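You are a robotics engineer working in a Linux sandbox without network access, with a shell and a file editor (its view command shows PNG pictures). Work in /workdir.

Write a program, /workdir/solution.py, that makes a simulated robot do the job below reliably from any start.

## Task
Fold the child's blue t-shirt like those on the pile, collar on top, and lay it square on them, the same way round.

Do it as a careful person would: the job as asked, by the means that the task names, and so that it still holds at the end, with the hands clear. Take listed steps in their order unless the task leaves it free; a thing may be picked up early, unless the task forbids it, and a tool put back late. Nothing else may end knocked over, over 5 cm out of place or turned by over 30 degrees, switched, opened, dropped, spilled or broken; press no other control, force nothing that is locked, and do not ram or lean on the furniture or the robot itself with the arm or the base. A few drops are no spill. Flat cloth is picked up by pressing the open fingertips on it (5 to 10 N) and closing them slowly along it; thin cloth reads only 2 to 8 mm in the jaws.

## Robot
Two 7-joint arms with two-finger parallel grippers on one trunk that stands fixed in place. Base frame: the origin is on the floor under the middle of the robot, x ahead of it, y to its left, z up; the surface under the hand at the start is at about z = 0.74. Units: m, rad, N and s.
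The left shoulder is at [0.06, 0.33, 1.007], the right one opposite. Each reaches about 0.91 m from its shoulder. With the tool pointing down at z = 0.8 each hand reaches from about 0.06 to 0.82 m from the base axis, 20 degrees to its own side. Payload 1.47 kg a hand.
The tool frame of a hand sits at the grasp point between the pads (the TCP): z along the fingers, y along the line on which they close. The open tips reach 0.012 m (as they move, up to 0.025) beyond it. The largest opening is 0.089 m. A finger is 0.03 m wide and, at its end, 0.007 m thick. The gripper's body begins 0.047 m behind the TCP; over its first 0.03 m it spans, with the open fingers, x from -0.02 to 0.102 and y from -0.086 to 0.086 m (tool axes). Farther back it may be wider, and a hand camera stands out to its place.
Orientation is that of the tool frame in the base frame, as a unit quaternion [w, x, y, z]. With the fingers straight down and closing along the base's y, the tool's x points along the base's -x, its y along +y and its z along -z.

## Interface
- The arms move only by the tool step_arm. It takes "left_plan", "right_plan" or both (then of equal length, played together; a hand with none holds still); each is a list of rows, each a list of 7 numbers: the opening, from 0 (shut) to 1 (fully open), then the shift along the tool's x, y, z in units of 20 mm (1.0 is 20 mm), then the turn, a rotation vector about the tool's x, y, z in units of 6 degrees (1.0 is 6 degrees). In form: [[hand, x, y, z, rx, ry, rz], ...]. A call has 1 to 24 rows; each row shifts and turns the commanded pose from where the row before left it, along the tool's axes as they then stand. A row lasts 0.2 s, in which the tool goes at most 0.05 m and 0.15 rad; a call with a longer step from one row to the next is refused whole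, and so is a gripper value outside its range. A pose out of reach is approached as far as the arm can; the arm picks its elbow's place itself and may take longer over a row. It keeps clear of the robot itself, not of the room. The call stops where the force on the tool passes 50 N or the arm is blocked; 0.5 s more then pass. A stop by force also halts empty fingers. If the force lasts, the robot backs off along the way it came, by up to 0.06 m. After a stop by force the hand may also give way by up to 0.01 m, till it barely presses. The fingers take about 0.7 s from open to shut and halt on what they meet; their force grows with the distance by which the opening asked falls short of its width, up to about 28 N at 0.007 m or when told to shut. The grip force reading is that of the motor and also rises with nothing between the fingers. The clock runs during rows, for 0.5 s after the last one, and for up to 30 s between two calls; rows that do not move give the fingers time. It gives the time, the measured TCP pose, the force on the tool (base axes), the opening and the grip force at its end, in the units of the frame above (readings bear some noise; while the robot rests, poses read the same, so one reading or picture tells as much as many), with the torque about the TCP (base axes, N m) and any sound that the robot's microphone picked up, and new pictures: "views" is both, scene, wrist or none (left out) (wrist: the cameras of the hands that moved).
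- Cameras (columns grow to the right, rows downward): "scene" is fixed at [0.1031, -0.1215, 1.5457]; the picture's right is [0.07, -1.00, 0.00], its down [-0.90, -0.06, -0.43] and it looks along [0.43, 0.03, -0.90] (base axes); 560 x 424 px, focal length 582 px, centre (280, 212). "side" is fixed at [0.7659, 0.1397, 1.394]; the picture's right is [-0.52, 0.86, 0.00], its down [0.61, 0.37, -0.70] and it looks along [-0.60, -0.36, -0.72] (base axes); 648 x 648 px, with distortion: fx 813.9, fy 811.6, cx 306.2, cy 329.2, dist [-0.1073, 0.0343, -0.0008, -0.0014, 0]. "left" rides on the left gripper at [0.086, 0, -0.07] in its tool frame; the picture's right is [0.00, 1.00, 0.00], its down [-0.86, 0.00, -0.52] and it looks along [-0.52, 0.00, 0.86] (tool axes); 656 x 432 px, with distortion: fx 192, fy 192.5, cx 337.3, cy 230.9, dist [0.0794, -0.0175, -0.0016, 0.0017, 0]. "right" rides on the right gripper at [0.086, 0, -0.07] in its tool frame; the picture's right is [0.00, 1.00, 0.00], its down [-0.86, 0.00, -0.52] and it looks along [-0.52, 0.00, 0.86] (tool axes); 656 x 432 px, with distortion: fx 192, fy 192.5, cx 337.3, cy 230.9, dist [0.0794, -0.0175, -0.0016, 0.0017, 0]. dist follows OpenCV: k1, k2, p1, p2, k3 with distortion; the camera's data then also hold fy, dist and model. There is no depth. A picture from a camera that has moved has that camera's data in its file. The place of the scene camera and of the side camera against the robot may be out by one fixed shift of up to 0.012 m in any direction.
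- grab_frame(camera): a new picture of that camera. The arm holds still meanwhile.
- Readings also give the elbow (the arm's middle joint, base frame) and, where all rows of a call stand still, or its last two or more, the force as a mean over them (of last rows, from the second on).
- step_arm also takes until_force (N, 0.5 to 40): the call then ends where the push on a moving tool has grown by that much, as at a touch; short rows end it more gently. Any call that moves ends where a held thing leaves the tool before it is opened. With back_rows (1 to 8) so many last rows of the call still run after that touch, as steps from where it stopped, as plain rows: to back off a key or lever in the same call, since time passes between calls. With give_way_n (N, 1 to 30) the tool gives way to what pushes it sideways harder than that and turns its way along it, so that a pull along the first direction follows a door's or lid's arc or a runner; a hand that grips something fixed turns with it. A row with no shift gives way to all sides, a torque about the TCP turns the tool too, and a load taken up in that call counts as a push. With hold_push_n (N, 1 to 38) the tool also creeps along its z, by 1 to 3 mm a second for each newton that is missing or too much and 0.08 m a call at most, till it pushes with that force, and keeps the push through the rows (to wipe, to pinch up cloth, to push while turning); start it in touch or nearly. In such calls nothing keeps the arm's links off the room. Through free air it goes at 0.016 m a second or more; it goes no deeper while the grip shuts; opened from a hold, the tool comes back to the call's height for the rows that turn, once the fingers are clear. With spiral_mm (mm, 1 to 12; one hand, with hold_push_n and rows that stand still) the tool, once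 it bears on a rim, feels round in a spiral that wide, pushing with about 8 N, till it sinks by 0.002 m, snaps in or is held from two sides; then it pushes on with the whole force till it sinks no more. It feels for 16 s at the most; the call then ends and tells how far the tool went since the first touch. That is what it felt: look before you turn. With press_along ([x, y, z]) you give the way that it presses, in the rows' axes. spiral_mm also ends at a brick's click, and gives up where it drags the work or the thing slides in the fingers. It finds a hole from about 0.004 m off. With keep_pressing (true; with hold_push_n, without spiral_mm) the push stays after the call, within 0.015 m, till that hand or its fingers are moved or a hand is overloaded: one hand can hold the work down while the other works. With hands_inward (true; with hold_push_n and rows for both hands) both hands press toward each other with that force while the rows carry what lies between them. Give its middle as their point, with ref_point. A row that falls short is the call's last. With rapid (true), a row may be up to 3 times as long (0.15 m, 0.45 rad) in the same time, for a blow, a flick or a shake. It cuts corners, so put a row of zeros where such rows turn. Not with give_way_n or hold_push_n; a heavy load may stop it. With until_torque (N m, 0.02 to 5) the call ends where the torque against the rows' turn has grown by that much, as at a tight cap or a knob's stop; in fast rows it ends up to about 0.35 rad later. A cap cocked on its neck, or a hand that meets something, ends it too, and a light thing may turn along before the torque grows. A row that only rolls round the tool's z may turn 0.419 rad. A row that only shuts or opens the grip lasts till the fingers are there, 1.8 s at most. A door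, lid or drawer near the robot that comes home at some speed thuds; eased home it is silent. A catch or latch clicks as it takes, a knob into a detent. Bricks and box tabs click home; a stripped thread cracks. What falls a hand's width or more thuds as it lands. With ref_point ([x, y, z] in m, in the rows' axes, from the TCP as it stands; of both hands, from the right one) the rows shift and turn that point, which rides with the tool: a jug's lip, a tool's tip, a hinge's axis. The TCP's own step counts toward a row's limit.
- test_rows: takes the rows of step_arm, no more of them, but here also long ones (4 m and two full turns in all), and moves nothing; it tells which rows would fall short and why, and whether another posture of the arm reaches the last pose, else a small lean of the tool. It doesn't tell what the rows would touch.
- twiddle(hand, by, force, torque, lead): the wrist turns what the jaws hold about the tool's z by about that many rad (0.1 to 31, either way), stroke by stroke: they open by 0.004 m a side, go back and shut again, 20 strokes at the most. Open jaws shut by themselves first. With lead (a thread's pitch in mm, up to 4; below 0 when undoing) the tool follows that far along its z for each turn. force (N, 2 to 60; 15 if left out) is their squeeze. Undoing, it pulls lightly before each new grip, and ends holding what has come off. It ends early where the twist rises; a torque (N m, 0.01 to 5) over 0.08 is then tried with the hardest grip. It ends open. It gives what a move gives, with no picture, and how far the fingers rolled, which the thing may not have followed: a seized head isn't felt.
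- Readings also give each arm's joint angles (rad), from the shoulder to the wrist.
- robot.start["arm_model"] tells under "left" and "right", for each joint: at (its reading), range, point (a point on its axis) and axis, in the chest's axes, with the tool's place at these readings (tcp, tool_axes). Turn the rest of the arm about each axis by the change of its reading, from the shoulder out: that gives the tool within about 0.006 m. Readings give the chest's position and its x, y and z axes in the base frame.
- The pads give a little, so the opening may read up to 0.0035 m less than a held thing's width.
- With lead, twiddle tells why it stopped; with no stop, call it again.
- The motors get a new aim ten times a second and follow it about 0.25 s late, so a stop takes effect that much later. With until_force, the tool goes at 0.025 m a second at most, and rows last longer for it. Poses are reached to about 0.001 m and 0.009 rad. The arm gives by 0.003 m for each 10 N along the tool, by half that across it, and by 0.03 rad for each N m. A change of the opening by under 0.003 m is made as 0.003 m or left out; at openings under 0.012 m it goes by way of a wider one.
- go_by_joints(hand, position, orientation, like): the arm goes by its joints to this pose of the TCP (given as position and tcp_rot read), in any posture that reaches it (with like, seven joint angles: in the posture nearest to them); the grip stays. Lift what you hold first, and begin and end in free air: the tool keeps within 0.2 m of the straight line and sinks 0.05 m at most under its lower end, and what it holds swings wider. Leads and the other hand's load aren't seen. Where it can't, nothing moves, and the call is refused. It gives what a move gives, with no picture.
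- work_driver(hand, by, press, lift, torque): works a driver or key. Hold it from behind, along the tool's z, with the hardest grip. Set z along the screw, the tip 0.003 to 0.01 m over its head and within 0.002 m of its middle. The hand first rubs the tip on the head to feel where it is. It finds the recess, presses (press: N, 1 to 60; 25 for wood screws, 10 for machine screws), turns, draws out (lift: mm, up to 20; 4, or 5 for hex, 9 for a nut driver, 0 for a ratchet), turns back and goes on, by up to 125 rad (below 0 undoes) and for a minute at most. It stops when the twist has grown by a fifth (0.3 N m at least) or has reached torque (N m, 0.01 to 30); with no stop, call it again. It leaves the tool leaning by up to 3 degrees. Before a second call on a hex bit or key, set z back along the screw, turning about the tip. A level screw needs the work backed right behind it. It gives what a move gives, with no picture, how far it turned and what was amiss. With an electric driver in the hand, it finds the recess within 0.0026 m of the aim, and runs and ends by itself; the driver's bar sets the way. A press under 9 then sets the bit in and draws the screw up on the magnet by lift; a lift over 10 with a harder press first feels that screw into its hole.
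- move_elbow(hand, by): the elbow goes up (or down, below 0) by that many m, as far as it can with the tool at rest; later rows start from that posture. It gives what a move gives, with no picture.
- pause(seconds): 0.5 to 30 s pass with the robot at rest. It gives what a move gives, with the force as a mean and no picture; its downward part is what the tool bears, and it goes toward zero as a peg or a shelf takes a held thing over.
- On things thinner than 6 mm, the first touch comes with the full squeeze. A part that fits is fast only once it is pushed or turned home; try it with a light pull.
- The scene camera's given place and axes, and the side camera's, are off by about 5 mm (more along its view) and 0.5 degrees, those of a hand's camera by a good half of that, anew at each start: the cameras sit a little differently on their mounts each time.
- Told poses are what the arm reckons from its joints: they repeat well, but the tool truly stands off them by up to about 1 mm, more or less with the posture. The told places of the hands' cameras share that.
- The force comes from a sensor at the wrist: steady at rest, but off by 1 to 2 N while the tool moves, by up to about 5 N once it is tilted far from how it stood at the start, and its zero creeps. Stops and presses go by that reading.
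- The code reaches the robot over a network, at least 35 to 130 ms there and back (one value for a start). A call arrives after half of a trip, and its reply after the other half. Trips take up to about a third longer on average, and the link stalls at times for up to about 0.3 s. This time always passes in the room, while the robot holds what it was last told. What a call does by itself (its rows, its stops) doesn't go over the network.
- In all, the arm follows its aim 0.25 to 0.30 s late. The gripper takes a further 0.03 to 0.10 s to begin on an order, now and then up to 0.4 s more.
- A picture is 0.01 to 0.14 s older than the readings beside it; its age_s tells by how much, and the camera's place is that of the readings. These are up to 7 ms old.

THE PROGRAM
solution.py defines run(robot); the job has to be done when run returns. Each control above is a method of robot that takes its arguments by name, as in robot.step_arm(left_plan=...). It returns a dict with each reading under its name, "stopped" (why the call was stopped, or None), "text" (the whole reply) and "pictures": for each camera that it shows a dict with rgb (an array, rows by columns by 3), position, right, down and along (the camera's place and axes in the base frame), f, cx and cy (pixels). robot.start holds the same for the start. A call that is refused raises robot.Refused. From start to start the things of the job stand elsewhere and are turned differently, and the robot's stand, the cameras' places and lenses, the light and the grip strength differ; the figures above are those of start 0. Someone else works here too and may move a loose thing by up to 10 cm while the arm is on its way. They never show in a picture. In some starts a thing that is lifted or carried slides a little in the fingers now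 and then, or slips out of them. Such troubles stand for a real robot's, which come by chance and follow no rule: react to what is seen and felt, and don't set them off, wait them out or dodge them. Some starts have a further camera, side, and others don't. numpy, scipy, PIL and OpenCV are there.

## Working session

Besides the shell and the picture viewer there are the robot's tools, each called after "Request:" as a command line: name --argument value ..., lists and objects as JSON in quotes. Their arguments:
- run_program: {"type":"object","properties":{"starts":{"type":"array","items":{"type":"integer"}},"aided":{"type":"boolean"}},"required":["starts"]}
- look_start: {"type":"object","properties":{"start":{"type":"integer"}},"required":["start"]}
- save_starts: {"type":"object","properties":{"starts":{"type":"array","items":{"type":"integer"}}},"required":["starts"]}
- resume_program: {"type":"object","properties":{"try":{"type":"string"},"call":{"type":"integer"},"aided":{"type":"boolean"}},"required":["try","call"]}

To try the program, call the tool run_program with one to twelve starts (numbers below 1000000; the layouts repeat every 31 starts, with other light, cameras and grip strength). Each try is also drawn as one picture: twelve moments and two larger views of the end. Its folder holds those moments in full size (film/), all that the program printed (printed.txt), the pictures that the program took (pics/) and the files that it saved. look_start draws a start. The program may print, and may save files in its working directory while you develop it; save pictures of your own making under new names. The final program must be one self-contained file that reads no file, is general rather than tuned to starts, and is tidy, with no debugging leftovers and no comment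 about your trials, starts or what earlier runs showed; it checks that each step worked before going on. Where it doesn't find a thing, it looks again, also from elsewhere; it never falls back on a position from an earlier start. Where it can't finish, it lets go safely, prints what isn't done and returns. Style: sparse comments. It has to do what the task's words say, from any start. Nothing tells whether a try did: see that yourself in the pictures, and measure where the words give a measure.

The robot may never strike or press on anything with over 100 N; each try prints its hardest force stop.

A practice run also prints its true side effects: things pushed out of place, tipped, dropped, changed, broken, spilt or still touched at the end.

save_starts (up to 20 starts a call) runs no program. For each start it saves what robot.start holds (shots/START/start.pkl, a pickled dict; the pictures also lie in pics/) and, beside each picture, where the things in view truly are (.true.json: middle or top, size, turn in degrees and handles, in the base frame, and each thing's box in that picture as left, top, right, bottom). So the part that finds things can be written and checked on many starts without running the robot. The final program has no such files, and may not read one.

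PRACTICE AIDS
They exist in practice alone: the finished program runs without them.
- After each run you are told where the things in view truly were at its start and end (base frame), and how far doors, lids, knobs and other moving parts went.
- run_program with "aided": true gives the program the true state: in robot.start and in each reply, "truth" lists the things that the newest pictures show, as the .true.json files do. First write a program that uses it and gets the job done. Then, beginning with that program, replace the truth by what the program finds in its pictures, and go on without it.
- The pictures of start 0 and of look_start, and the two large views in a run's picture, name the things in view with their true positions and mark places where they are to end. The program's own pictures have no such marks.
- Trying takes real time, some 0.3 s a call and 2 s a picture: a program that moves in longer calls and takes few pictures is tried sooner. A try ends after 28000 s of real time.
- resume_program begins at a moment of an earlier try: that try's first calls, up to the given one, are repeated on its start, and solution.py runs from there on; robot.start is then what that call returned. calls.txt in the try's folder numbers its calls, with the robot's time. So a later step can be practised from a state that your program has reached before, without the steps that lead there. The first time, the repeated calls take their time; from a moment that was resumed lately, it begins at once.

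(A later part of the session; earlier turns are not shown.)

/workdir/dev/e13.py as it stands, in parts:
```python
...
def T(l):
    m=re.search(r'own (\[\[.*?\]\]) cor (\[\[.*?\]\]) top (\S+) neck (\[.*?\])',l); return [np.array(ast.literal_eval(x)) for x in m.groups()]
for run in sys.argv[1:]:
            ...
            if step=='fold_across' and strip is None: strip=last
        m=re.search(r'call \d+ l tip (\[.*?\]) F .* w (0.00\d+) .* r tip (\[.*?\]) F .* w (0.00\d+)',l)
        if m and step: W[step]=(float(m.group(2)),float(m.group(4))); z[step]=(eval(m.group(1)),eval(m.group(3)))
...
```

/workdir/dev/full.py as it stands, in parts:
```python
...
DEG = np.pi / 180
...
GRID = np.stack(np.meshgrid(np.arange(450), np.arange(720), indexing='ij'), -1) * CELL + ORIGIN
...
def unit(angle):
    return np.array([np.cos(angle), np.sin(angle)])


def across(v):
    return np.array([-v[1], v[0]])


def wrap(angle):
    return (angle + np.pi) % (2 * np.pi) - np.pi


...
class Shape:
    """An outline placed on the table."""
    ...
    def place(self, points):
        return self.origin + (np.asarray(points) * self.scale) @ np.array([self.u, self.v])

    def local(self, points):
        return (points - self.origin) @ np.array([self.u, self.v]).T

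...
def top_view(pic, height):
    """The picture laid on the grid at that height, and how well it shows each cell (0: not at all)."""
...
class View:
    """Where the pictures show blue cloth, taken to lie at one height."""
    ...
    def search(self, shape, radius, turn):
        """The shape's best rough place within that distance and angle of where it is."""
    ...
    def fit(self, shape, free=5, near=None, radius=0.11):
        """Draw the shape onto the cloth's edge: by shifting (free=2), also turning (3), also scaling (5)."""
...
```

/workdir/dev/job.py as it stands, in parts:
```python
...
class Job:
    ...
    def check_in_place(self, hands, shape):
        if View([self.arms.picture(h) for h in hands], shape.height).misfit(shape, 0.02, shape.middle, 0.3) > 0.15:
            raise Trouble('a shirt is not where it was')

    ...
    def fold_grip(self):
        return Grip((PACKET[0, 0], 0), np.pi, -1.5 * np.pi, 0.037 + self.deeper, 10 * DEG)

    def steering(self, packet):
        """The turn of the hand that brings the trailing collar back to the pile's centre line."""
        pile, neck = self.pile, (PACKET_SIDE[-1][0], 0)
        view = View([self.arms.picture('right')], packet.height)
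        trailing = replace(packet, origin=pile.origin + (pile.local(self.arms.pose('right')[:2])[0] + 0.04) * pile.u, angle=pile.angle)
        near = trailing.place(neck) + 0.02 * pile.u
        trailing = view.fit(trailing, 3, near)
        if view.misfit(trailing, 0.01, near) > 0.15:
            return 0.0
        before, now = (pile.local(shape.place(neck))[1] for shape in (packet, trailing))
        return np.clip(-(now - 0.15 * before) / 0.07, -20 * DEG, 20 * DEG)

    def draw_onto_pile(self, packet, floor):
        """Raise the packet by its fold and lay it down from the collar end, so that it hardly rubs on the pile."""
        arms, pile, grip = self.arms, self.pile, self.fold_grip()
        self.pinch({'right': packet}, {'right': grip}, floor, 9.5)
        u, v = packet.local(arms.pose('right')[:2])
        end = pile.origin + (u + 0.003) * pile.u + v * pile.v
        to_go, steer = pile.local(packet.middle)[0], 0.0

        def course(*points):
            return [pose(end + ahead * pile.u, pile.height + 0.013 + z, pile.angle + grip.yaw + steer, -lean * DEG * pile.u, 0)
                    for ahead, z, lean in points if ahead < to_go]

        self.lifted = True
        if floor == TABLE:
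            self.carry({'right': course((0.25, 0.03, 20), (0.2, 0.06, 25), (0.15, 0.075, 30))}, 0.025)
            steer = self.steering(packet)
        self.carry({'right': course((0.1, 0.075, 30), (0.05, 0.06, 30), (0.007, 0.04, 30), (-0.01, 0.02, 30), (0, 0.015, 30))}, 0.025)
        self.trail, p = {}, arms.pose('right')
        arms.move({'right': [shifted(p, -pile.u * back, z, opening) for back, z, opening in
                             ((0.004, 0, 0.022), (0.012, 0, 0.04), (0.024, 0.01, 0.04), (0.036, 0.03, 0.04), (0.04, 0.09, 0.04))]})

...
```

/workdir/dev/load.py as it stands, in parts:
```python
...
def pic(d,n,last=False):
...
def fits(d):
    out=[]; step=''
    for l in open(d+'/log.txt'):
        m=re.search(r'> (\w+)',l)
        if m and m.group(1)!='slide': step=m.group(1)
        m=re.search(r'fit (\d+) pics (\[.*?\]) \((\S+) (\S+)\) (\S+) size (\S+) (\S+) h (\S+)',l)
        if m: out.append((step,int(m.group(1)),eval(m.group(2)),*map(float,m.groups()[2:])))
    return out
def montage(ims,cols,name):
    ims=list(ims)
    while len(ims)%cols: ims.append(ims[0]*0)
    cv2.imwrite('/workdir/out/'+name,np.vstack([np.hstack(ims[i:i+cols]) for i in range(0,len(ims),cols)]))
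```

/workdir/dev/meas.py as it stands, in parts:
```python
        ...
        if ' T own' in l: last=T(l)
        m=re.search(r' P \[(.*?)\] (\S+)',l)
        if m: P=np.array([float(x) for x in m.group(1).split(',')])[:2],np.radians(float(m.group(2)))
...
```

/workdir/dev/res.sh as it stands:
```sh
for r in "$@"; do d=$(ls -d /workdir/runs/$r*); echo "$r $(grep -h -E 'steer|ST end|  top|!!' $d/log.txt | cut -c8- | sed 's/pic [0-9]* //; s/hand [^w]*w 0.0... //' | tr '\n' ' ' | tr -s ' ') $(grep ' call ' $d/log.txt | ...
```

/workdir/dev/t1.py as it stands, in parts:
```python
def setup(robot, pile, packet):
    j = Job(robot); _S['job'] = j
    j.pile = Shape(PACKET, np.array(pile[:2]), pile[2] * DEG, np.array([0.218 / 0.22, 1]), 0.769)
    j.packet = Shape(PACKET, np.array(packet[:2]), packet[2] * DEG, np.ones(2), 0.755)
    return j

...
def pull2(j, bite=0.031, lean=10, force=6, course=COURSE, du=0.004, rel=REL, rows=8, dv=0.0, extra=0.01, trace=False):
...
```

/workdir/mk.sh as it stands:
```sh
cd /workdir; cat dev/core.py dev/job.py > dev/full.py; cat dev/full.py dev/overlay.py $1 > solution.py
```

View /workdir/out/m.png

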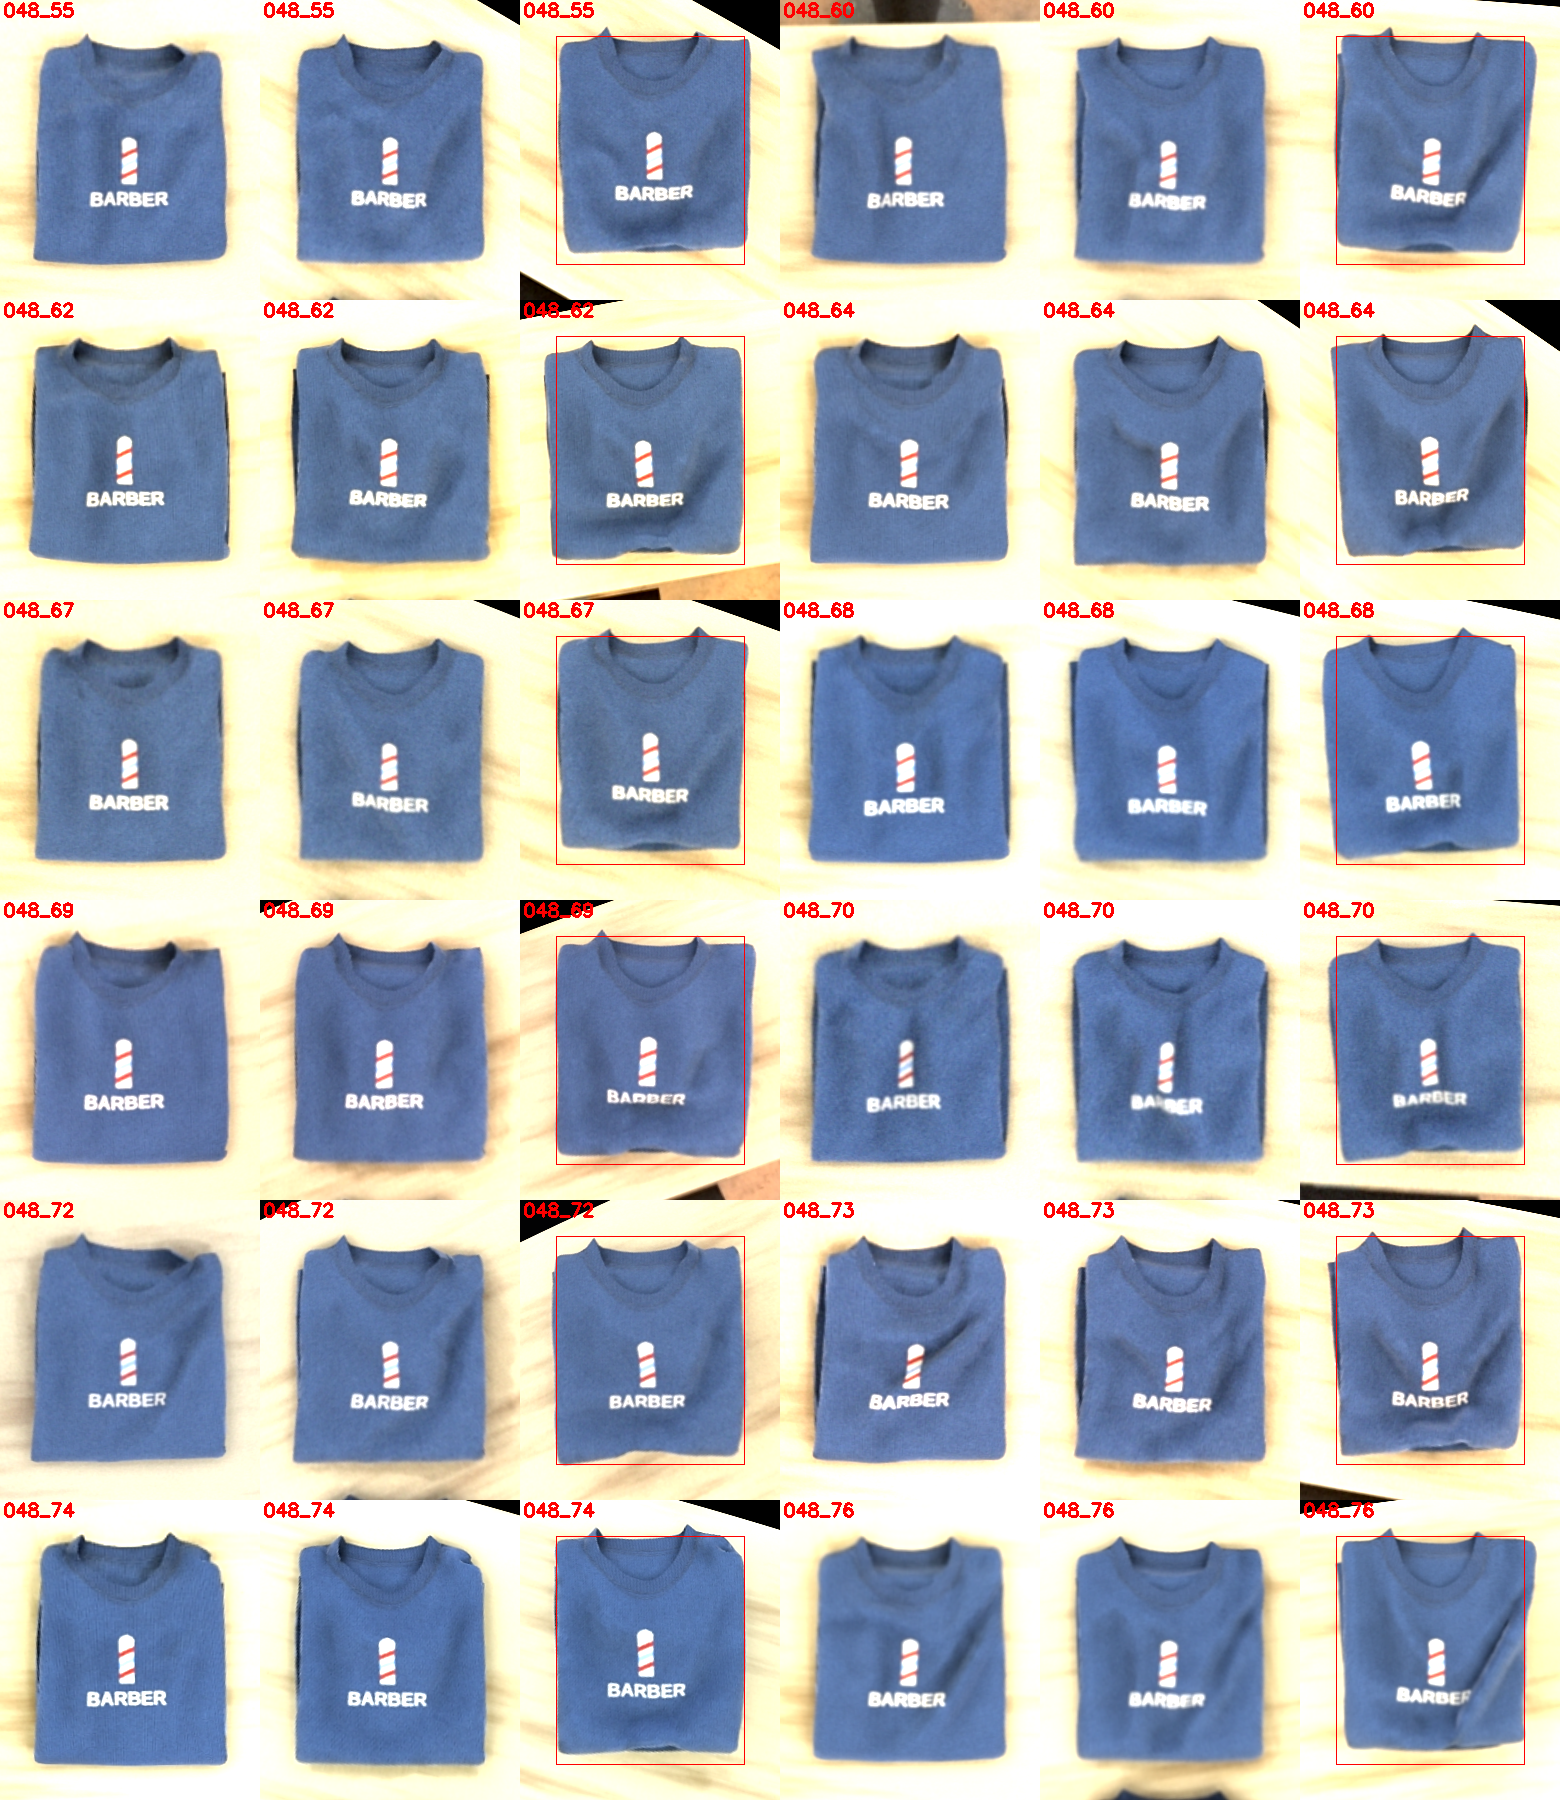

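```bash
cd /workdir && tail -32 runs/048_start76/log.txt | cut -c1-220; tail -22 runs/048_start76/calls.txt | cut -c1-150; cat dev/fits.py; cat dev/g3.py
```

```text
 121.0    fit 23 pics [31] (0.368 0.005) 183.1 size 0.218 0.186 h 0.755 mis [0.073, 0.001, 0.0] 
 121.0   packet (0.368 0.005) 183.1 size 0.218 0.186 h 0.755
 121.0      T own [[0.304, -0.032], [0.297, 0.032], [0.341, -0.029], [0.345, 0.047]] cor [[0.267, 0.085], [0.282, -0.091], [0.486, -0.089], [0.472, 0.105]] top 0.772 neck [0.266, -0.006, 0.742]
 121.0 > set_behind_pile
 121.0 > slide
 128.2    inplace pic 32 (0.368 0.005) 183.1 size 0.218 0.186 h 0.755 [0.0, 0.23, 0.29, 0.27, 0.29]
 132.0       call 81 r tip [0.392, 0.007, 0.74] F [0.0, 0.1, 1.3] w 0.0889 j3 -0.8 
 133.7       call 82 r tip [0.392, 0.007, 0.737] F [-0.8, 0.0, 4.6] w 0.0893 j3 -0.8 
 139.1       call 83 r tip [0.557, -0.162, 0.735] F [-1.1, 0.6, 5.9] w 0.0901 j3 -1.1 
 143.4       call 84 r tip [0.649, -0.477, 0.735] F [0.9, 0.6, 6.5] w 0.0901 j3 -1.0 
 144.7       call 85 r tip [0.648, -0.476, 0.822] F [0.1, 0.3, -0.2] w 0.0889 j3 -1.1 stopped in row 3 (right hand): the held thing left the tool; the commanded pose is now the measured one
 148.8    fit 24 pics [33] (0.407 -0.443) -7.3 size 0.220 0.182 h 0.762 mis [0.092, 0.009, 0.0] 
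 148.8   pile (0.407 -0.443) -7.3 size 0.220 0.182 h 0.762
 148.8      T own [[0.746, -0.455], [0.74, -0.519], [0.708, -0.45], [0.689, -0.524]] cor [[0.55, -0.552], [0.755, -0.578], [0.777, -0.4], [0.575, -0.366]] top 0.77 neck [0.773, -0.488, 0.742]
 152.0    fit 25 pics [34] (0.665 -0.477) -8.8 size 0.217 0.185 h 0.755 mis [0.076, 0.002, 0.0] 
 152.0   packet (0.665 -0.477) -8.8 size 0.217 0.185 h 0.755
 152.0      T own [[0.746, -0.455], [0.74, -0.519], [0.708, -0.45], [0.689, -0.524]] cor [[0.55, -0.552], [0.755, -0.578], [0.777, -0.4], [0.575, -0.366]] top 0.77 neck [0.773, -0.488, 0.742]
 152.0 > set_behind_pile
 156.8    fit 26 pics [35] (0.667 -0.472) -8.8 size 0.217 0.185 h 0.755 mis [0.063, 0.001, 0.0] 
 156.8    inplace pic 36 (0.407 -0.443) -7.3 size 0.220 0.182 h 0.762 [0.0, 0.34, 0.27, 0.27, 0.39]
 156.8 > draw_onto_pile
 160.2       call 95 r tip [0.575, -0.457, 0.743] F [-3.8, 3.1, 10.1] w 0.0476 j3 -1.1 
 160.2    fit 27 pics [37] (0.667 -0.472) -8.8 size 0.217 0.185 h 0.755 mis [0.05, 0.002, 0.0] 
 162.9       call 97 r tip [0.598, -0.462, 0.743] F [-1.9, 0.6, 7.6] w 0.0043 j3 -1.1 
 165.4       call 98 r tip [0.488, -0.453, 0.845] F [0.9, 1.9, -0.5] w 0.0043 j3 -1.8 
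 165.4      T own [[0.609, -0.44], [0.601, -0.504], [0.573, -0.435], [0.555, -0.511]] cor [[0.435, -0.522], [0.621, -0.564], [0.641, -0.386], [0.453, -0.38]] top 0.867 neck [0.639, -0.475, 0.742]
 165.4    steer -0.0 pic 38 before 2 true neck [234.0, -2.0]
 168.2       call 100 r tip [0.34, -0.436, 0.79] F [0.2, 0.5, 0.4] w 0.0043 j3 -2.1 
 174.3      T own [[0.503, -0.423], [0.499, -0.487], [0.461, -0.42], [0.449, -0.497]] cor [[0.309, -0.527], [0.501, -0.557], [0.524, -0.374], [0.323, -0.35]] top 0.82 neck [0.524, -0.462, 0.782]
 174.3    fit 28 pics [39] (0.407 -0.443) -7.3 size 0.220 0.182 h 0.795 mis [0.297, 0.168, 0.066] NO MATCH
 174.3    overhang 0.011 0.017
 174.3      T own [[0.503, -0.423], [0.499, -0.487], [0.461, -0.42], [0.449, -0.497]] cor [[0.309, -0.527], [0.501, -0.557], [0.524, -0.374], [0.323, -0.35]] top 0.82 neck [0.524, -0.462, 0.782]
87 139.1 s step_arm
88 143.4 s step_arm
89 144.7 s step_arm
90 145.7 s step_arm
91 148.8 s step_arm
92 148.9 s grab_frame
93 152.0 s step_arm
94 152.0 s grab_frame
95 156.8 s step_arm
96 156.9 s grab_frame
97 157.2 s grab_frame
98 158.8 s step_arm
99 160.2 s step_arm
100 160.2 s grab_frame
101 162.9 s step_arm
102 165.4 s step_arm
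103 165.4 s grab_frame
104 168.2 s step_arm
105 169.9 s step_arm
106 170.7 s step_arm
107 174.3 s step_arm
108 174.4 s grab_frame
import sys,glob,cv2,numpy as np
# fits.py run[,run..] cols [from to]
fs=[]
for r in sys.argv[1].split(','):
    run=sorted(glob.glob(f'/workdir/runs/{r}')+glob.glob(f'/workdir/runs/{r}_*'))[0]; f=sorted(glob.glob(run+'/fit*.png'))
    fs+=f[int(sys.argv[3]):(int(sys.argv[4]) if len(sys.argv)>4 else None)] if len(sys.argv)>3 else f
cols=int(sys.argv[2]); ims=[cv2.imread(f) for f in fs]
while len(ims)%cols: ims.append(ims[0]*0)
cv2.imwrite('/workdir/out/f.png',np.vstack([np.hstack(ims[i:i+cols]) for i in range(0,len(ims),cols)]))
from load import *
import ast
# g3.py run starts: packet, staged, end, all turned collar-up, contrast raised
run=sys.argv[1]; ims=[]
dirs=[glob.glob(f'/workdir/runs/{run}_*')[0]] if 0 else ([glob.glob(f'/workdir/runs/{x}*')[0] for x in sys.argv[1:]] if all(len(x)!=2 for x in sys.argv[2:]) and len(sys.argv)>2 else [f'/workdir/runs/{run}_start{s}' for s in sys.argv[2:]] or sorted(glob.glob(f'/workdir/runs/{run}_*'),key=lambda d:int(d.split('start')[-1])))
for d in dirs:
    L=open(d+'/log.txt').read().split('\n'); F=fits(d); ks=[]
    for i,l in enumerate(L):
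        if '  packet (' in l: ks.append(int(re.search(r'fit (\d+)',L[i-1]).group(1)))
    ks=(ks[:1]+ks[-1:]+[F[-1][1]]) if ks else [F[-1][1]]*3
    for n,k in enumerate(ks):
        f=[x for x in F if x[1]==k][0]; h=0.795 if n==2 else 0.755
        p=pic(d,f[2][0],n==2); c=np.array(f[3:5]); u=S.unit(f[5]*S.DEG); v=S.across(u)
        g=np.mgrid[0:300,0:260]; G=c+((150-g[0])[...,None]*u+(130-g[1])[...,None]*v)*0.001
        old=S.GRID; S.GRID=G; p['hidden']=[]; rgb,w=S.top_view(p,h); S.GRID=old
        m=np.median(rgb[100:200,80:180].reshape(-1,3),axis=0); im=np.uint8(np.clip((rgb-m)*1.8+m*125/m.mean(),0,255))[...,::-1].copy()
        if n==2: cv2.rectangle(im,(130-94,150-114),(130+94,150+114),(0,0,255),1)
        cv2.putText(im,d.split('/')[-1].replace('start',''),(3,16),0,0.6,(0,0,255),2); ims.append(im)
montage(ims,6,'m.png')
```

```bash
cd /workdir && cat >> dev/t1.py <<'E'
S76 = (0.407, -0.443, -7.3), (0.665, -0.477, -8)
E
cat > dev/t.py <<'E'
def trial(robot):
    j = setup(robot, *S76); j.pile.height = 0.762
    pull2(j, bite=0.044, force=9.5, du=0.001)
E
sh mk.sh "dev/t1.py dev/t.py"
```

```text
(no output)
```

Request:
resume_program --try "048_start76" --call 92 --aided true

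```text
start 76: the program ran to its end; ended at 174 s after 14 calls; force stops 0; side effects: none; picture: runs/049_start76/film.png
truly, at the start (base frame, m): small blue t-shirt middle [0.495, 0.053, 0.742], its own corners (two of the hem, then the upper outer ends) [[0.289, -0.144, 0.742], [0.243, 0.186, 0.742], [0.574, 0.319, 0.743], [0.644, -0.181, 0.743]], the middle of its top edge [0.696, 0.081, 0.742], 100% lying open; folded blue t-shirt middle [0.412, -0.443, 0.771], turned -98.0 degrees; folded blue t-shirt middle [0.422, -0.447, 0.75], turned -101.0 degrees
truly, at the end (base frame, m): small blue t-shirt middle [0.411, -0.445, 0.793], its own corners (two of the hem, then the upper outer ends) [[0.496, -0.419, 0.79], [0.493, -0.484, 0.792], [0.456, -0.417, 0.793], [0.445, -0.494, 0.796]], the middle of its top edge [0.525, -0.453, 0.783], 28% lying open; folded blue t-shirt middle [0.412, -0.443, 0.771], turned -98.0 degrees; folded blue t-shirt middle [0.422, -0.447, 0.75], turned -101.0 degrees; wash basket middle [0.62, 0.56, 0.782], turned -90.0 degrees
```

```bash
cd /workdir && cat > dev/t.py <<'E'
def trial(robot):
    j = setup(robot, *S76); j.pile.height = 0.762
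    pull2(j, bite=0.037, force=9.5, du=0.001, lean=3)
E
sh mk.sh "dev/t1.py dev/t.py"
```

```text
(no output)
```

Request:
resume_program --try "048_start76" --call 92 --aided true

```text
start 76: the program ran to its end; ended at 173 s after 14 calls; force stops 0; side effects: none; picture: runs/050_start76/film.png
truly, at the start (base frame, m): small blue t-shirt middle [0.495, 0.053, 0.742], its own corners (two of the hem, then the upper outer ends) [[0.289, -0.144, 0.742], [0.243, 0.186, 0.742], [0.574, 0.319, 0.743], [0.644, -0.181, 0.743]], the middle of its top edge [0.696, 0.081, 0.742], 100% lying open; folded blue t-shirt middle [0.412, -0.443, 0.771], turned -98.0 degrees; folded blue t-shirt middle [0.422, -0.447, 0.75], turned -101.0 degrees
truly, at the end (base frame, m): small blue t-shirt middle [0.409, -0.445, 0.793], its own corners (two of the hem, then the upper outer ends) [[0.496, -0.416, 0.789], [0.492, -0.482, 0.791], [0.454, -0.414, 0.793], [0.443, -0.492, 0.796]], the middle of its top edge [0.522, -0.451, 0.783], 28% lying open; folded blue t-shirt middle [0.412, -0.443, 0.771], turned -98.0 degrees; folded blue t-shirt middle [0.422, -0.447, 0.75], turned -101.0 degrees; wash basket middle [0.62, 0.56, 0.782], turned -90.0 degrees
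```

```bash
cd /workdir && cat > dev/t.py <<'E'
def trial(robot):
    j = setup(robot, *S76); j.pile.height = 0.762
    pull2(j, bite=0.055, force=9.5, du=0.001)
E
sh mk.sh "dev/t1.py dev/t.py"
```

```text
(no output)
```

Request:
resume_program --try "048_start76" --call 92 --aided true

```text
start 76: the program ran to its end; ended at 173 s after 14 calls; force stops 0; side effects: none; picture: runs/051_start76/film.png
truly, at the start (base frame, m): small blue t-shirt middle [0.495, 0.053, 0.742], its own corners (two of the hem, then the upper outer ends) [[0.289, -0.144, 0.742], [0.243, 0.186, 0.742], [0.574, 0.319, 0.743], [0.644, -0.181, 0.743]], the middle of its top edge [0.696, 0.081, 0.742], 100% lying open; folded blue t-shirt middle [0.412, -0.443, 0.771], turned -98.0 degrees; folded blue t-shirt middle [0.422, -0.447, 0.75], turned -101.0 degrees
truly, at the end (base frame, m): small blue t-shirt middle [0.412, -0.443, 0.794], its own corners (two of the hem, then the upper outer ends) [[0.498, -0.414, 0.791], [0.498, -0.477, 0.791], [0.456, -0.412, 0.793], [0.45, -0.49, 0.796]], the middle of its top edge [0.524, -0.446, 0.783], 27% lying open; folded blue t-shirt middle [0.412, -0.443, 0.771], turned -98.0 degrees; folded blue t-shirt middle [0.422, -0.447, 0.75], turned -101.0 degrees; wash basket middle [0.62, 0.56, 0.782], turned -90.0 degrees
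```

```bash
cd /workdir && sh dev/res.sh 049 050 051; cd dev; python g3.py 048_start76 049 050 051
```

```text
049  steer -0.2 before 2 true neck [228.0, 3.0] ST end centre [4, -1] neck [118, 5] 43 hem [[85, 35], [91, -30]] cor [[-102, 82], [-90, -92], [105, 93], [111, -97]] top [0.818]  70>70>66>  P [0.412, -0.443, 0.771] -8.0
050  steer 5.3 before 3 true neck [232.0, -6.0] ST end centre [2, -2] neck [115, 7] 43 hem [[85, 38], [89, -28]] cor [[-105, 80], [-91, -95], [100, 94], [111, -94]] top [0.817]  59>47>43>  P [0.412, -0.443, 0.771] -8.0
051  steer 3.9 before 2 true neck [231.0, -1.0] ST end centre [5, 1] neck [116, 12] 43 hem [[87, 40], [95, -22]] cor [[-104, 78], [-83, -94], [99, 98], [116, -83]] top [0.823]  62>59>59>  P [0.412, -0.443, 0.771] -8.0
```

View /workdir/out/m.png

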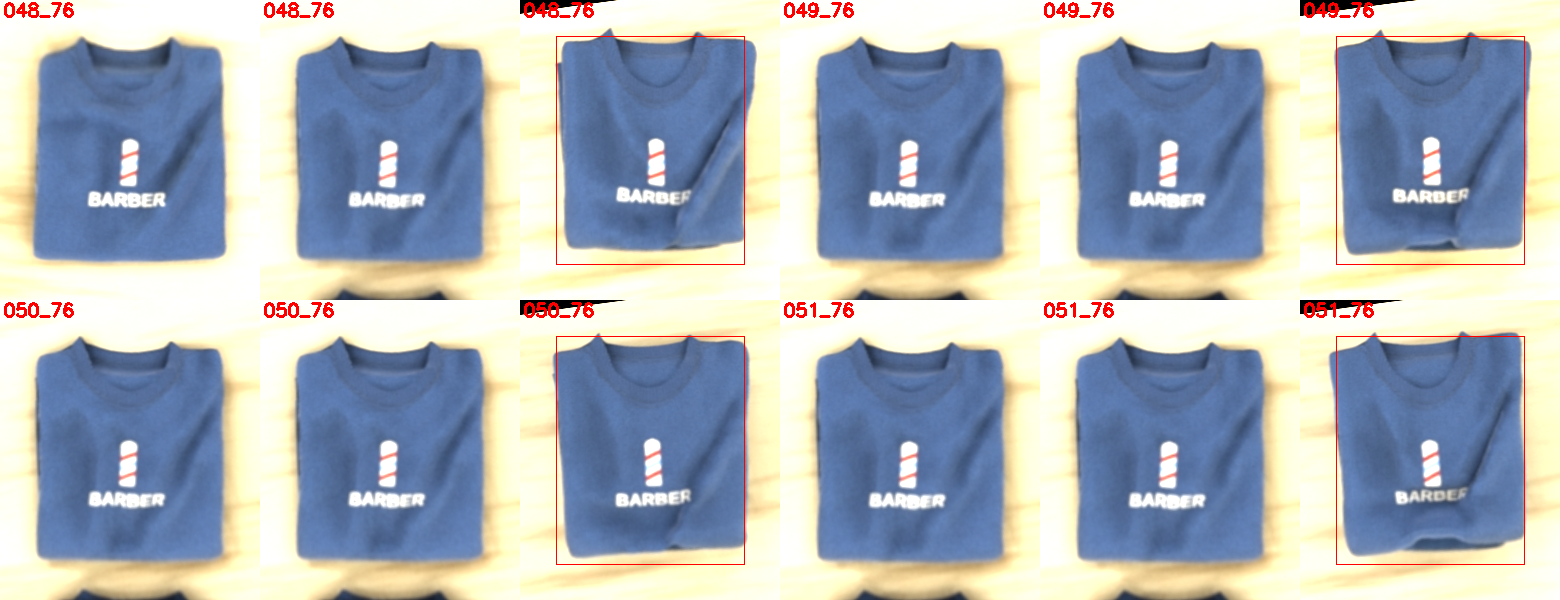

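```bash
cd /workdir/dev && cat load.py && cat > e14.py <<'E'
from load import *
import ast
# steering pictures with the truth
ims=[]
def T(l):
    m=re.search(r'own (\[\[.*?\]\]) cor (\[\[.*?\]\]) top (\S+) neck (\[.*?\])',l); return [np.array(ast.literal_eval(x)) for x in m.groups()]
for d in sorted(sum([glob.glob(f'/workdir/runs/{r}_*') for r in sys.argv[1:]],[])):
    L=open(d+'/log.txt').read().split('\n'); F=fits(d)
    i=[i for i,l in enumerate(L) if ' steer ' in l][0]; n=int(re.search(r'pic (\d+)',L[i]).group(1))
    tr=T([l for l in L[:i] if ' T own' in l][-1]); f=F[-1]
    p=pic(d,n,False); c=np.array(f[3:5]); u=S.unit(f[5]*S.DEG); v=S.across(u); c=c+0.15*u
    g=np.mgrid[0:260,0:280]; G=c+((130-g[0])[...,None]*u+(140-g[1])[...,None]*v)*0.001
    old=S.GRID; S.GRID=G; p['hidden']=[]; rgb,w=S.top_view(p,0.755); S.GRID=old
    im=np.uint8(rgb)[...,::-1].copy(); px=lambda q:(int(140-(q[:2]-c)@v*1000),int(130-(q[:2]-c)@u*1000))
    for q in tr[1]: cv2.circle(im,px(q),3,(0,255,0),-1)
    cv2.circle(im,px(tr[3]),3,(0,255,255),-1)
    for x in (140-94,140,140+94): cv2.line(im,(x,0),(x,260),(0,0,255),1)
    cv2.putText(im,d.split('/')[-1].replace('start','')+' '+L[i].split()[2],(3,250),0,0.6,(0,0,255),2); ims.append(im)
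montage(ims,6,'m.png')
E
python e14.py 043 048
```

```text
import sys,glob,pickle,cv2,re,numpy as np,importlib.util,os
spec=importlib.util.spec_from_file_location('sol','/workdir/dev/full.py'); S=importlib.util.module_from_spec(spec); sys.modules['sol']=S; spec.loader.exec_module(S)
def pic(d,n,last=False):
    p=pickle.load(open(f'{d}/h{n:03d}.pkl','rb'))
    fs=sorted(glob.glob(d+'/pics/*.png'))[::-1 if last else 1]
    import json
    for f in fs:
        j=f[:-4]+'.json'
        if os.path.exists(j):
            c=json.load(open(j))
            if np.allclose(c.get('position',[9,9,9]),p['position'],atol=2e-4):
                p['rgb']=cv2.imread(f)[...,::-1].copy(); return p
    raise KeyError(n)
def render(pics,h,c,shapes=(),half=0.15,view=None):
    tot=W=0
    for p in pics:
        rgb,w=S.top_view(p,h); tot,W=tot+rgb*w[...,None],W+w
    im=np.uint8(255*np.clip(tot/np.maximum(W,1e-9)[...,None]/255,0,1)**0.8)[...,::-1].copy(); k=0.3/half
    im=cv2.resize(im,None,fx=k,fy=k,interpolation=cv2.INTER_CUBIC)
    px=lambda p:np.int32(np.round(((np.asarray(p)-S.ORIGIN)/S.CELL+0.5)*k-0.5))[...,::-1]
    for sh,col in zip(shapes,((0,0,255),(0,255,0),(255,255,0))): cv2.polylines(im,[px(sh.place(sh.outline))],True,col,1)
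    c=px(c); return cv2.getRectSubPix(im,(300,300),(float(c[0])+.5,float(c[1])+.5))[::-1,::-1].copy()
def fits(d):
    out=[]; step=''
    for l in open(d+'/log.txt'):
        m=re.search(r'> (\w+)',l)
        if m and m.group(1)!='slide': step=m.group(1)
        m=re.search(r'fit (\d+) pics (\[.*?\]) \((\S+) (\S+)\) (\S+) size (\S+) (\S+) h (\S+)',l)
        if m: out.append((step,int(m.group(1)),eval(m.group(2)),*map(float,m.groups()[2:])))
    return out
def montage(ims,cols,name):
    ims=list(ims)
    while len(ims)%cols: ims.append(ims[0]*0)
    cv2.imwrite('/workdir/out/'+name,np.vstack([np.hstack(ims[i:i+cols]) for i in range(0,len(ims),cols)]))
```

View /workdir/out/m.png

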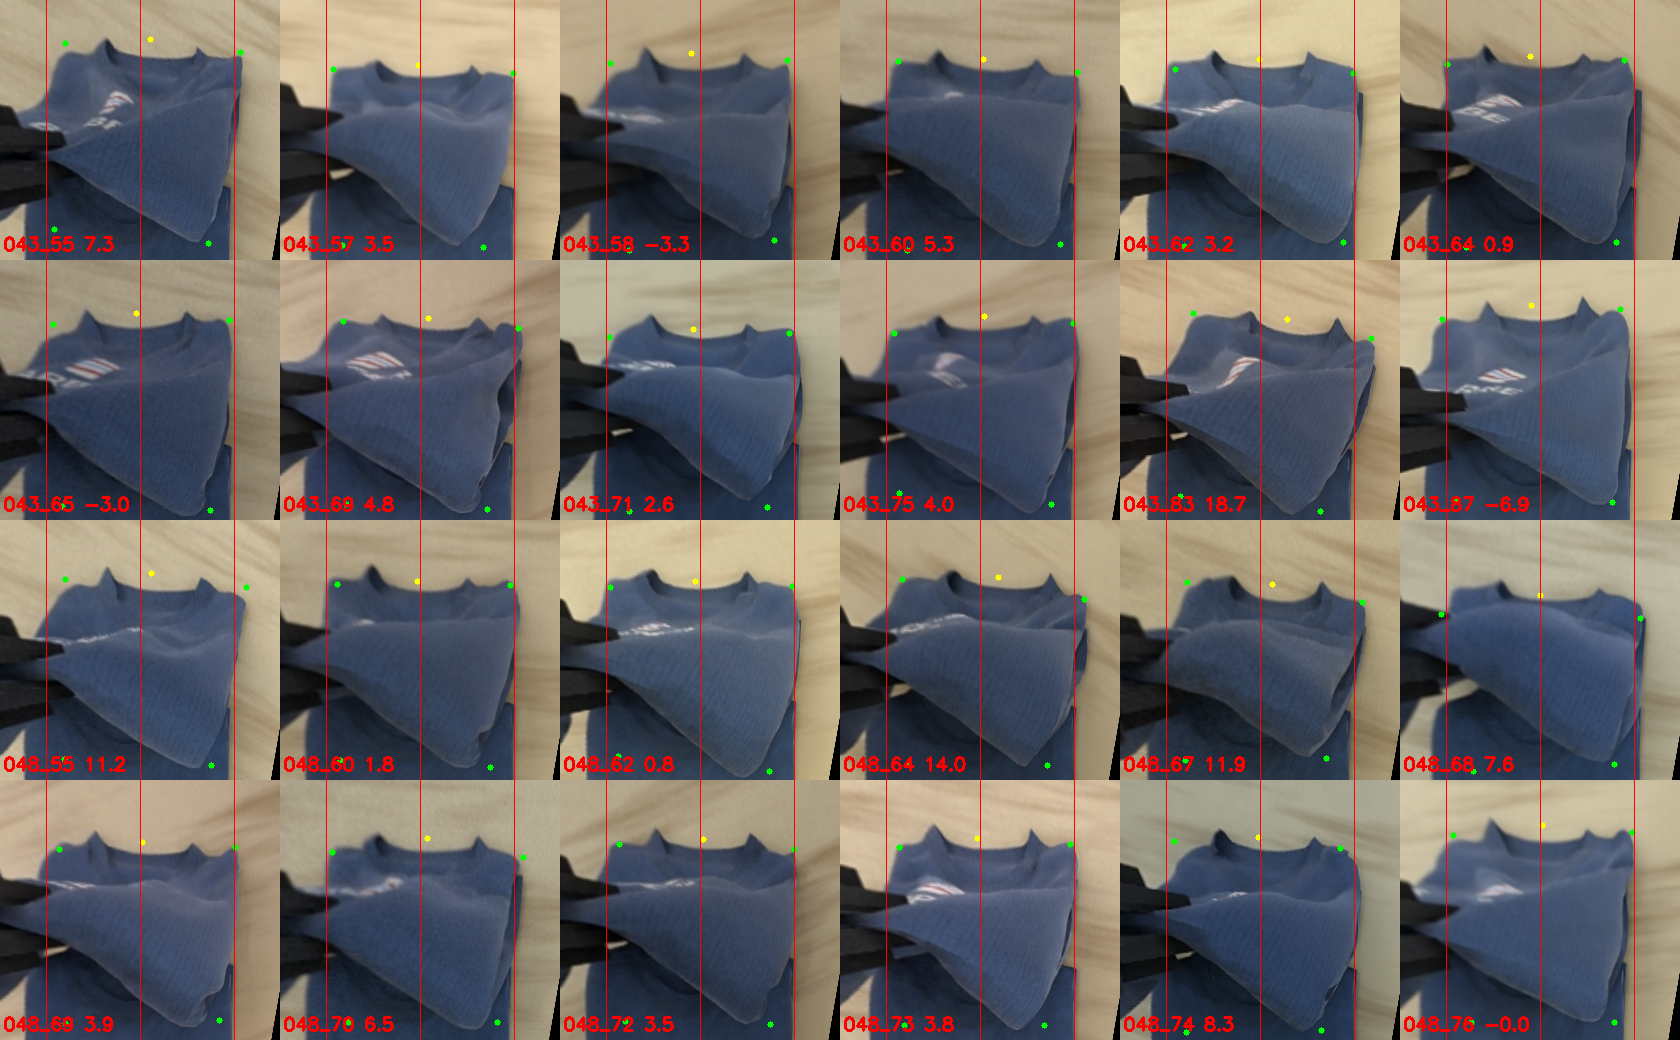

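```bash
cd /workdir/dev && cat > e15.py <<'E'
from load import *
import ast,itertools
from dataclasses import replace
def T(l):
    m=re.search(r'own (\[\[.*?\]\]) cor (\[\[.*?\]\]) top (\S+) neck (\[.*?\])',l); return [np.array(ast.literal_eval(x)) for x in m.groups()]
rows=[]
for d in sorted(sum([glob.glob(f'/workdir/runs/{r}_*') for r in sys.argv[1:]],[])):
    L=open(d+'/log.txt').read().split('\n'); F=fits(d)
    I=[i for i,l in enumerate(L) if ' steer ' in l]
    if not I: continue
    i=I[0]; n=int(re.search(r'pic (\d+)',L[i]).group(1))
    steer=float(L[i].split()[2]); before=float(re.search(r'before (\S+)',L[i]).group(1))
    tr=T([l for l in L[:i] if ' T own' in l][-1]); f=F[-1]; end=T([l for l in L if ' T own' in l][-1])
    m=re.search(r' P \[(.*?)\] (\S+)',[l for l in L if ' P [' in l][-1]); P=S.Shape(S.PACKET,np.array([float(x) for x in m.group(1).split(',')])[:2],np.radians(float(m.group(2))),np.ones(2),0)
    pile=S.Shape(S.PACKET,np.array(f[3:5]),f[5]*S.DEG,np.ones(2),0.77)
    k=[x for x in F if x[8]==0.755][-1]; packet=S.Shape(S.PACKET,np.array(k[3:5]),k[5]*S.DEG,np.array(k[6:8])/[0.22,0.18],0.755)
    c=P.local(end[1][:,:2]); c=c[np.argsort(c[:,0])]*1000; en=P.local(end[3][:2])[1]*1000
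    tip=np.array(ast.literal_eval(re.search(r'tip (\[.*?\])',[l for l in L[:i] if 'tip' in l][-1]).group(1)))
    w=float(re.search(r' w (\S+)',[l for l in L[:i] if 'tip' in l][-1]).group(1))*1000
    view=S.View([pic(d,n,False)],0.755); neck=(0.098,0)
    t0=replace(packet,origin=pile.origin+(pile.local(tip[:2])[0]+0.04)*pile.u,angle=pile.angle); near=t0.place(neck)+0.02*pile.u
    t=view.fit(t0,3,near); t2=view.fit(view.fit(t,3,t.place(neck)+0.02*pile.u,0.08),3,t.place(neck)+0.02*pile.u,0.075)
    uv=pile.local(S.GRID[view.cloth])*1000; uv=uv[(abs(uv[:,1])<150)&(uv[:,0]<300)]; nu=pile.local(t.place(neck))[0]*1000
    band=uv[(uv[:,0]>nu-25)&(uv[:,0]<nu-12)]; body=uv[(uv[:,0]>nu-70)&(uv[:,0]<nu-12)]
    tc=pile.local(tr[1][:,:2])*1000; tc=tc[np.argsort(tc[:,0])]
    rows.append(dict(name=d.split('/')[-1].replace('start',''),steer=steer,before=before,now=pile.local(t.place(neck))[1]*1000,ang=(t.angle-pile.angle)/S.DEG,now2=pile.local(t2.place(neck))[1]*1000,ang2=(t2.angle-pile.angle)/S.DEG,
      mid=(np.percentile(band[:,1],98)+np.percentile(band[:,1],2))/2,right=np.percentile(body[:,1],1)+90,w=w,pv=pile.local(packet.middle)[1]*1000,pa=S.wrap(packet.angle-pile.angle)/S.DEG,
      tneck=pile.local(tr[3][:2])[1]*1000,tcor=tc[2:,1].mean(),tfold=tc[:2,1].mean(),perr=P.local(pile.place(neck))[1]*1000,eneck=en,ecor=c[2:,1].mean(),efold=c[:2,1].mean()))
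K=list(rows[0])[1:]; print(' '*7,*[k.rjust(6) for k in K])
for r in rows: print(r['name'].ljust(7),*['%6.1f'%r[k] for k in K])
X={k:np.array([r[k] for r in rows]) for k in K}; y=(X['eneck']+X['ecor'])/2; print('end mean %.1f sd %.1f'%(y.mean(),y.std()))
y0=y-1.4*X['steer']; out=[]
for n in 1,2,3:
    for ks in itertools.combinations([k for k in K[1:15]],n):
        A=np.c_[np.ones(len(y)),np.array([X[k] for k in ks]).T]; b=np.linalg.lstsq(A,y0,rcond=None)[0]; H=np.diag(A@np.linalg.pinv(A))
        out.append((n,np.sqrt(np.mean(((y0-A@b)/(1-H))**2)),ks,b.round(2)))
for n in 1,2,3:
    for o in sorted([o for o in out if o[0]==n],key=lambda o:o[1])[:7]: print('%.1f'%o[1],o[2],o[3])
for ks in ('steer','now2'),('steer','mid'),('steer','tneck'),('steer','tneck','before'):
    A=np.c_[np.ones(len(y)),np.array([X[k] for k in ks]).T]; b=np.linalg.lstsq(A,y,rcond=None)[0]; print(ks,b.round(2),(y-A@b).std().round(1))
E
python e15.py 043 048
```

```text
         steer before    now    ang   now2   ang2    mid  right      w     pv     pa  tneck   tcor  tfold   perr  eneck   ecor  efold
043_55     7.3   -2.0   -9.1   -3.6  -15.9   -3.7   -7.1   -5.9    3.7   -1.9    0.5  -10.6  -13.4    8.5   -0.9   -1.5   -2.5    0.4
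043_57     3.5    4.0   -3.5   -3.3   -3.4   -3.7   -1.7    2.4    6.7    2.3    1.0    1.3   -3.2    7.1    1.7   -2.5   -5.4   11.6
043_58    -3.3   -1.0    3.4    1.2    2.6   -0.0    3.6    4.3    7.6   -0.4   -0.8    8.5    0.8   -2.0    1.7   -0.1   -8.7    8.3
043_60     5.3    4.0   -6.3   -4.8   -6.7   -4.8   -3.6   -3.7    6.7    3.3    0.3   -3.4   -8.0   -4.0    4.9    9.3    3.6    1.0
043_62     3.2    7.0   -2.6   -1.1   -4.1   -0.6   -0.8   -8.0    6.9    9.5   -1.4    0.3   -4.4   -3.9    4.8   21.5   16.3   -2.6
043_64     0.9    3.0   -0.3   -1.2    3.2   -1.4   -1.3   -7.8    5.0    2.8    0.2    9.0    4.0   -1.5    2.8   12.7    6.7    0.9
043_65    -3.0    0.0    3.7    3.1   -0.5    2.3    4.4    3.7    4.4   -0.7    0.6    3.9   -1.7    3.4    0.9   12.2    8.5   -4.6
043_69     4.8    4.0   -4.8   -3.6   -9.1   -2.9    0.0   -5.3    4.0    5.2   -0.1   -8.1  -11.0    2.7    2.2   -2.2   -1.2   -1.5
043_71     2.6   -2.0   -3.8   -1.8   -0.2   -3.4   -3.8   -7.3    7.1   -1.2   -0.6    6.9    0.5    1.9    4.9    8.4    3.5    8.7
043_75     4.0   13.0   -3.1    0.8   -6.3    0.9   -2.0   -3.7    3.9    4.5    4.8   -4.7   -4.4    4.4    2.5   -1.6    2.2   -0.9
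043_83    18.7    1.0  -23.1  -10.3  -27.0   -9.5  -16.3  -19.1    4.1   -0.6    0.5  -27.5  -22.2    9.2   -1.1    0.1    6.1    1.2
043_87    -6.9   -5.0    7.8    1.6    1.6    2.4    8.9    4.5    3.6   -2.5   -1.7    8.4    8.4    5.2   -0.5   -4.5    4.0   -2.2
048_55    11.2   -1.0  -13.4   -3.2  -16.3   -3.5   -7.3   -7.4    6.4   -1.5    0.5  -11.3  -15.9    2.5   -1.6   -1.3   -3.9   -6.0
048_60     1.8    2.0   -2.1   -4.3   -0.6   -4.0   -2.3   -3.1    6.5    2.8   -0.6    2.0   -4.3    4.9    4.7    1.1    3.3    5.1
048_62     0.8    7.0    0.5   -1.9    2.9   -2.3    0.9   -4.5    7.6    7.7    0.0    4.0   -1.5    6.3    4.8   16.4    9.5    0.2
048_64    14.0    6.0  -16.0   -6.1  -19.5   -5.3   -6.9  -13.1    4.3    7.4   -0.4  -18.8  -13.4    1.9    2.6    1.6    5.3   -2.6
048_67    11.9    1.0  -14.9   -6.8  -14.1   -7.3  -11.9  -10.1    7.5   -2.8    1.9  -12.7  -14.9    3.6   -1.0    0.8   -2.2    1.8
048_68     7.6   10.0   -8.1   -4.1   -7.7   -3.7   -6.6  -10.2    7.6    6.8    2.0   -0.3   -0.9   -4.0    4.8   17.6   17.1   -0.4
048_69     3.9   -1.0   -5.2   -4.3   -4.0   -5.1   -0.5   -3.1    7.6    1.2   -1.6   -2.6   -7.5   -2.5    3.3    0.1   -4.2    0.1
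048_70     6.5    8.0   -6.5   -2.4   -8.2   -2.2   -3.0   -6.6    6.8    6.2    1.5   -7.2   -7.7   -2.7    2.8    7.4    9.2   -4.6
048_72     3.5    8.0   -2.4   -3.0   -5.1   -2.2    0.7   -0.8    7.3    9.9   -0.6   -3.9   -7.0    2.0    4.5   10.6    5.0    1.9
048_73     3.8   -1.0   -5.5   -1.6   -4.6   -2.6   -4.9   -1.5    4.3   -3.2    1.0    2.1   -5.1    5.0    0.8   11.5   15.0    4.9
048_74     8.3   -7.0  -11.2   -2.2  -11.5   -2.1   -6.9   -6.1    7.3   -5.7   -0.7    1.8    2.5    6.0    2.4   12.4   10.7    4.5
048_76    -0.0    2.0    0.4   -2.0   -6.0   -1.7    4.6    3.8    4.3    4.3   -1.5   -2.3   -3.3   -3.2    0.5   -3.2   -8.3   -8.9
end mean 4.5 sd 7.0
6.5 ('tneck',) [0.71 0.97]
6.6 ('now2',) [5.53 1.12]
6.8 ('tcor',) [4.73 1.2 ]
7.3 ('now',) [4.17 1.16]
7.8 ('ang',) [5.21 2.63]
7.9 ('ang2',) [5.71 2.76]
8.7 ('mid',) [1.34 1.23]
6.1 ('pv', 'tneck') [-0.72  0.68  0.99]
6.3 ('before', 'tneck') [-0.48  0.53  1.02]
6.3 ('now2', 'tcor') [5.75 0.64 0.61]
6.3 ('ang2', 'perr') [0.26 2.59 2.28]
6.3 ('tneck', 'perr') [-2.13  0.86  1.16]
6.4 ('tcor', 'perr') [1.05 1.04 1.3 ]
6.4 ('ang', 'perr') [-0.2   2.47  2.28]
6.0 ('now2', 'ang2', 'right') [ 6.98  1.07  1.94 -0.8 ]
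6.1 ('w', 'tneck', 'perr') [ 5.14 -1.41  0.87  1.65]
6.1 ('ang2', 'tneck', 'perr') [0.1  1.51 0.49 1.6 ]
6.1 ('ang2', 'right', 'tneck') [ 2.12  1.69 -0.68  0.91]
6.1 ('now', 'tcor', 'perr') [1.41 0.54 0.61 1.33]
6.2 ('now', 'right', 'tneck') [ 1.32  1.14 -1.    0.65]
6.2 ('ang2', 'tcor', 'perr') [1.68 1.63 0.53 1.75]
('steer', 'now2') [5.53 1.29 1.04] 6.2
('steer', 'mid') [ 5.76 -0.77 -0.86] 6.8
('steer', 'tneck') [1.41 1.17 0.84] 6.0
('steer', 'tneck', 'before') [0.05 1.23 0.93 0.52] 5.5
```

```bash
cd /workdir && python - <<'E'
s=open('dev/job.py').read()
s=s.replace("0.037 + self.deeper, 10 * DEG)","0.041 + self.deeper, 10 * DEG)")
s=s.replace("(u + 0.003) * pile.u","(u + 0.001) * pile.u")
s=s.replace("""        before, now = (pile.local(shape.place(neck))[1] for shape in (packet, trailing))
        return np.clip(-(now - 0.15 * before) / 0.07, -20 * DEG, 20 * DEG)""","""        return np.clip(-(pile.local(trailing.place(neck))[1] + 0.003) / 0.07, -20 * DEG, 20 * DEG)""")
s=s.replace("shape.middle, 0.3) > 0.15:","shape.middle, 0.3) > 0.09:")
open('dev/job.py','w').write(s)
E
grep -h inplace runs/04[38]_*/log.txt | sed -E 's/.*\[//' | cut -d, -f1 | sort | uniq -c; sh mk.sh && python dev/mock.py dev/full.py 0 1 2 | tail -5
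```

```text
     68 0.0
0 t129 j7 2.5 lean fold_sr:6 fold_sl:6 slide:0 find_s:0 fold_a:10 slideP:0 draw_o:23 gap fold_a:31 :37 
1 t113 j7 2.5 lean fold_sr:6 fold_sl:6 fold_a:10 slideP:0 draw_o:30 gap fold_a:31 :37 
2 t125 j7 2.5 lean fold_sr:6 fold_sl:6 slide:0 find_s:0 fold_a:10 slideP:0 draw_o:30 gap fold_a:31 :37 
```

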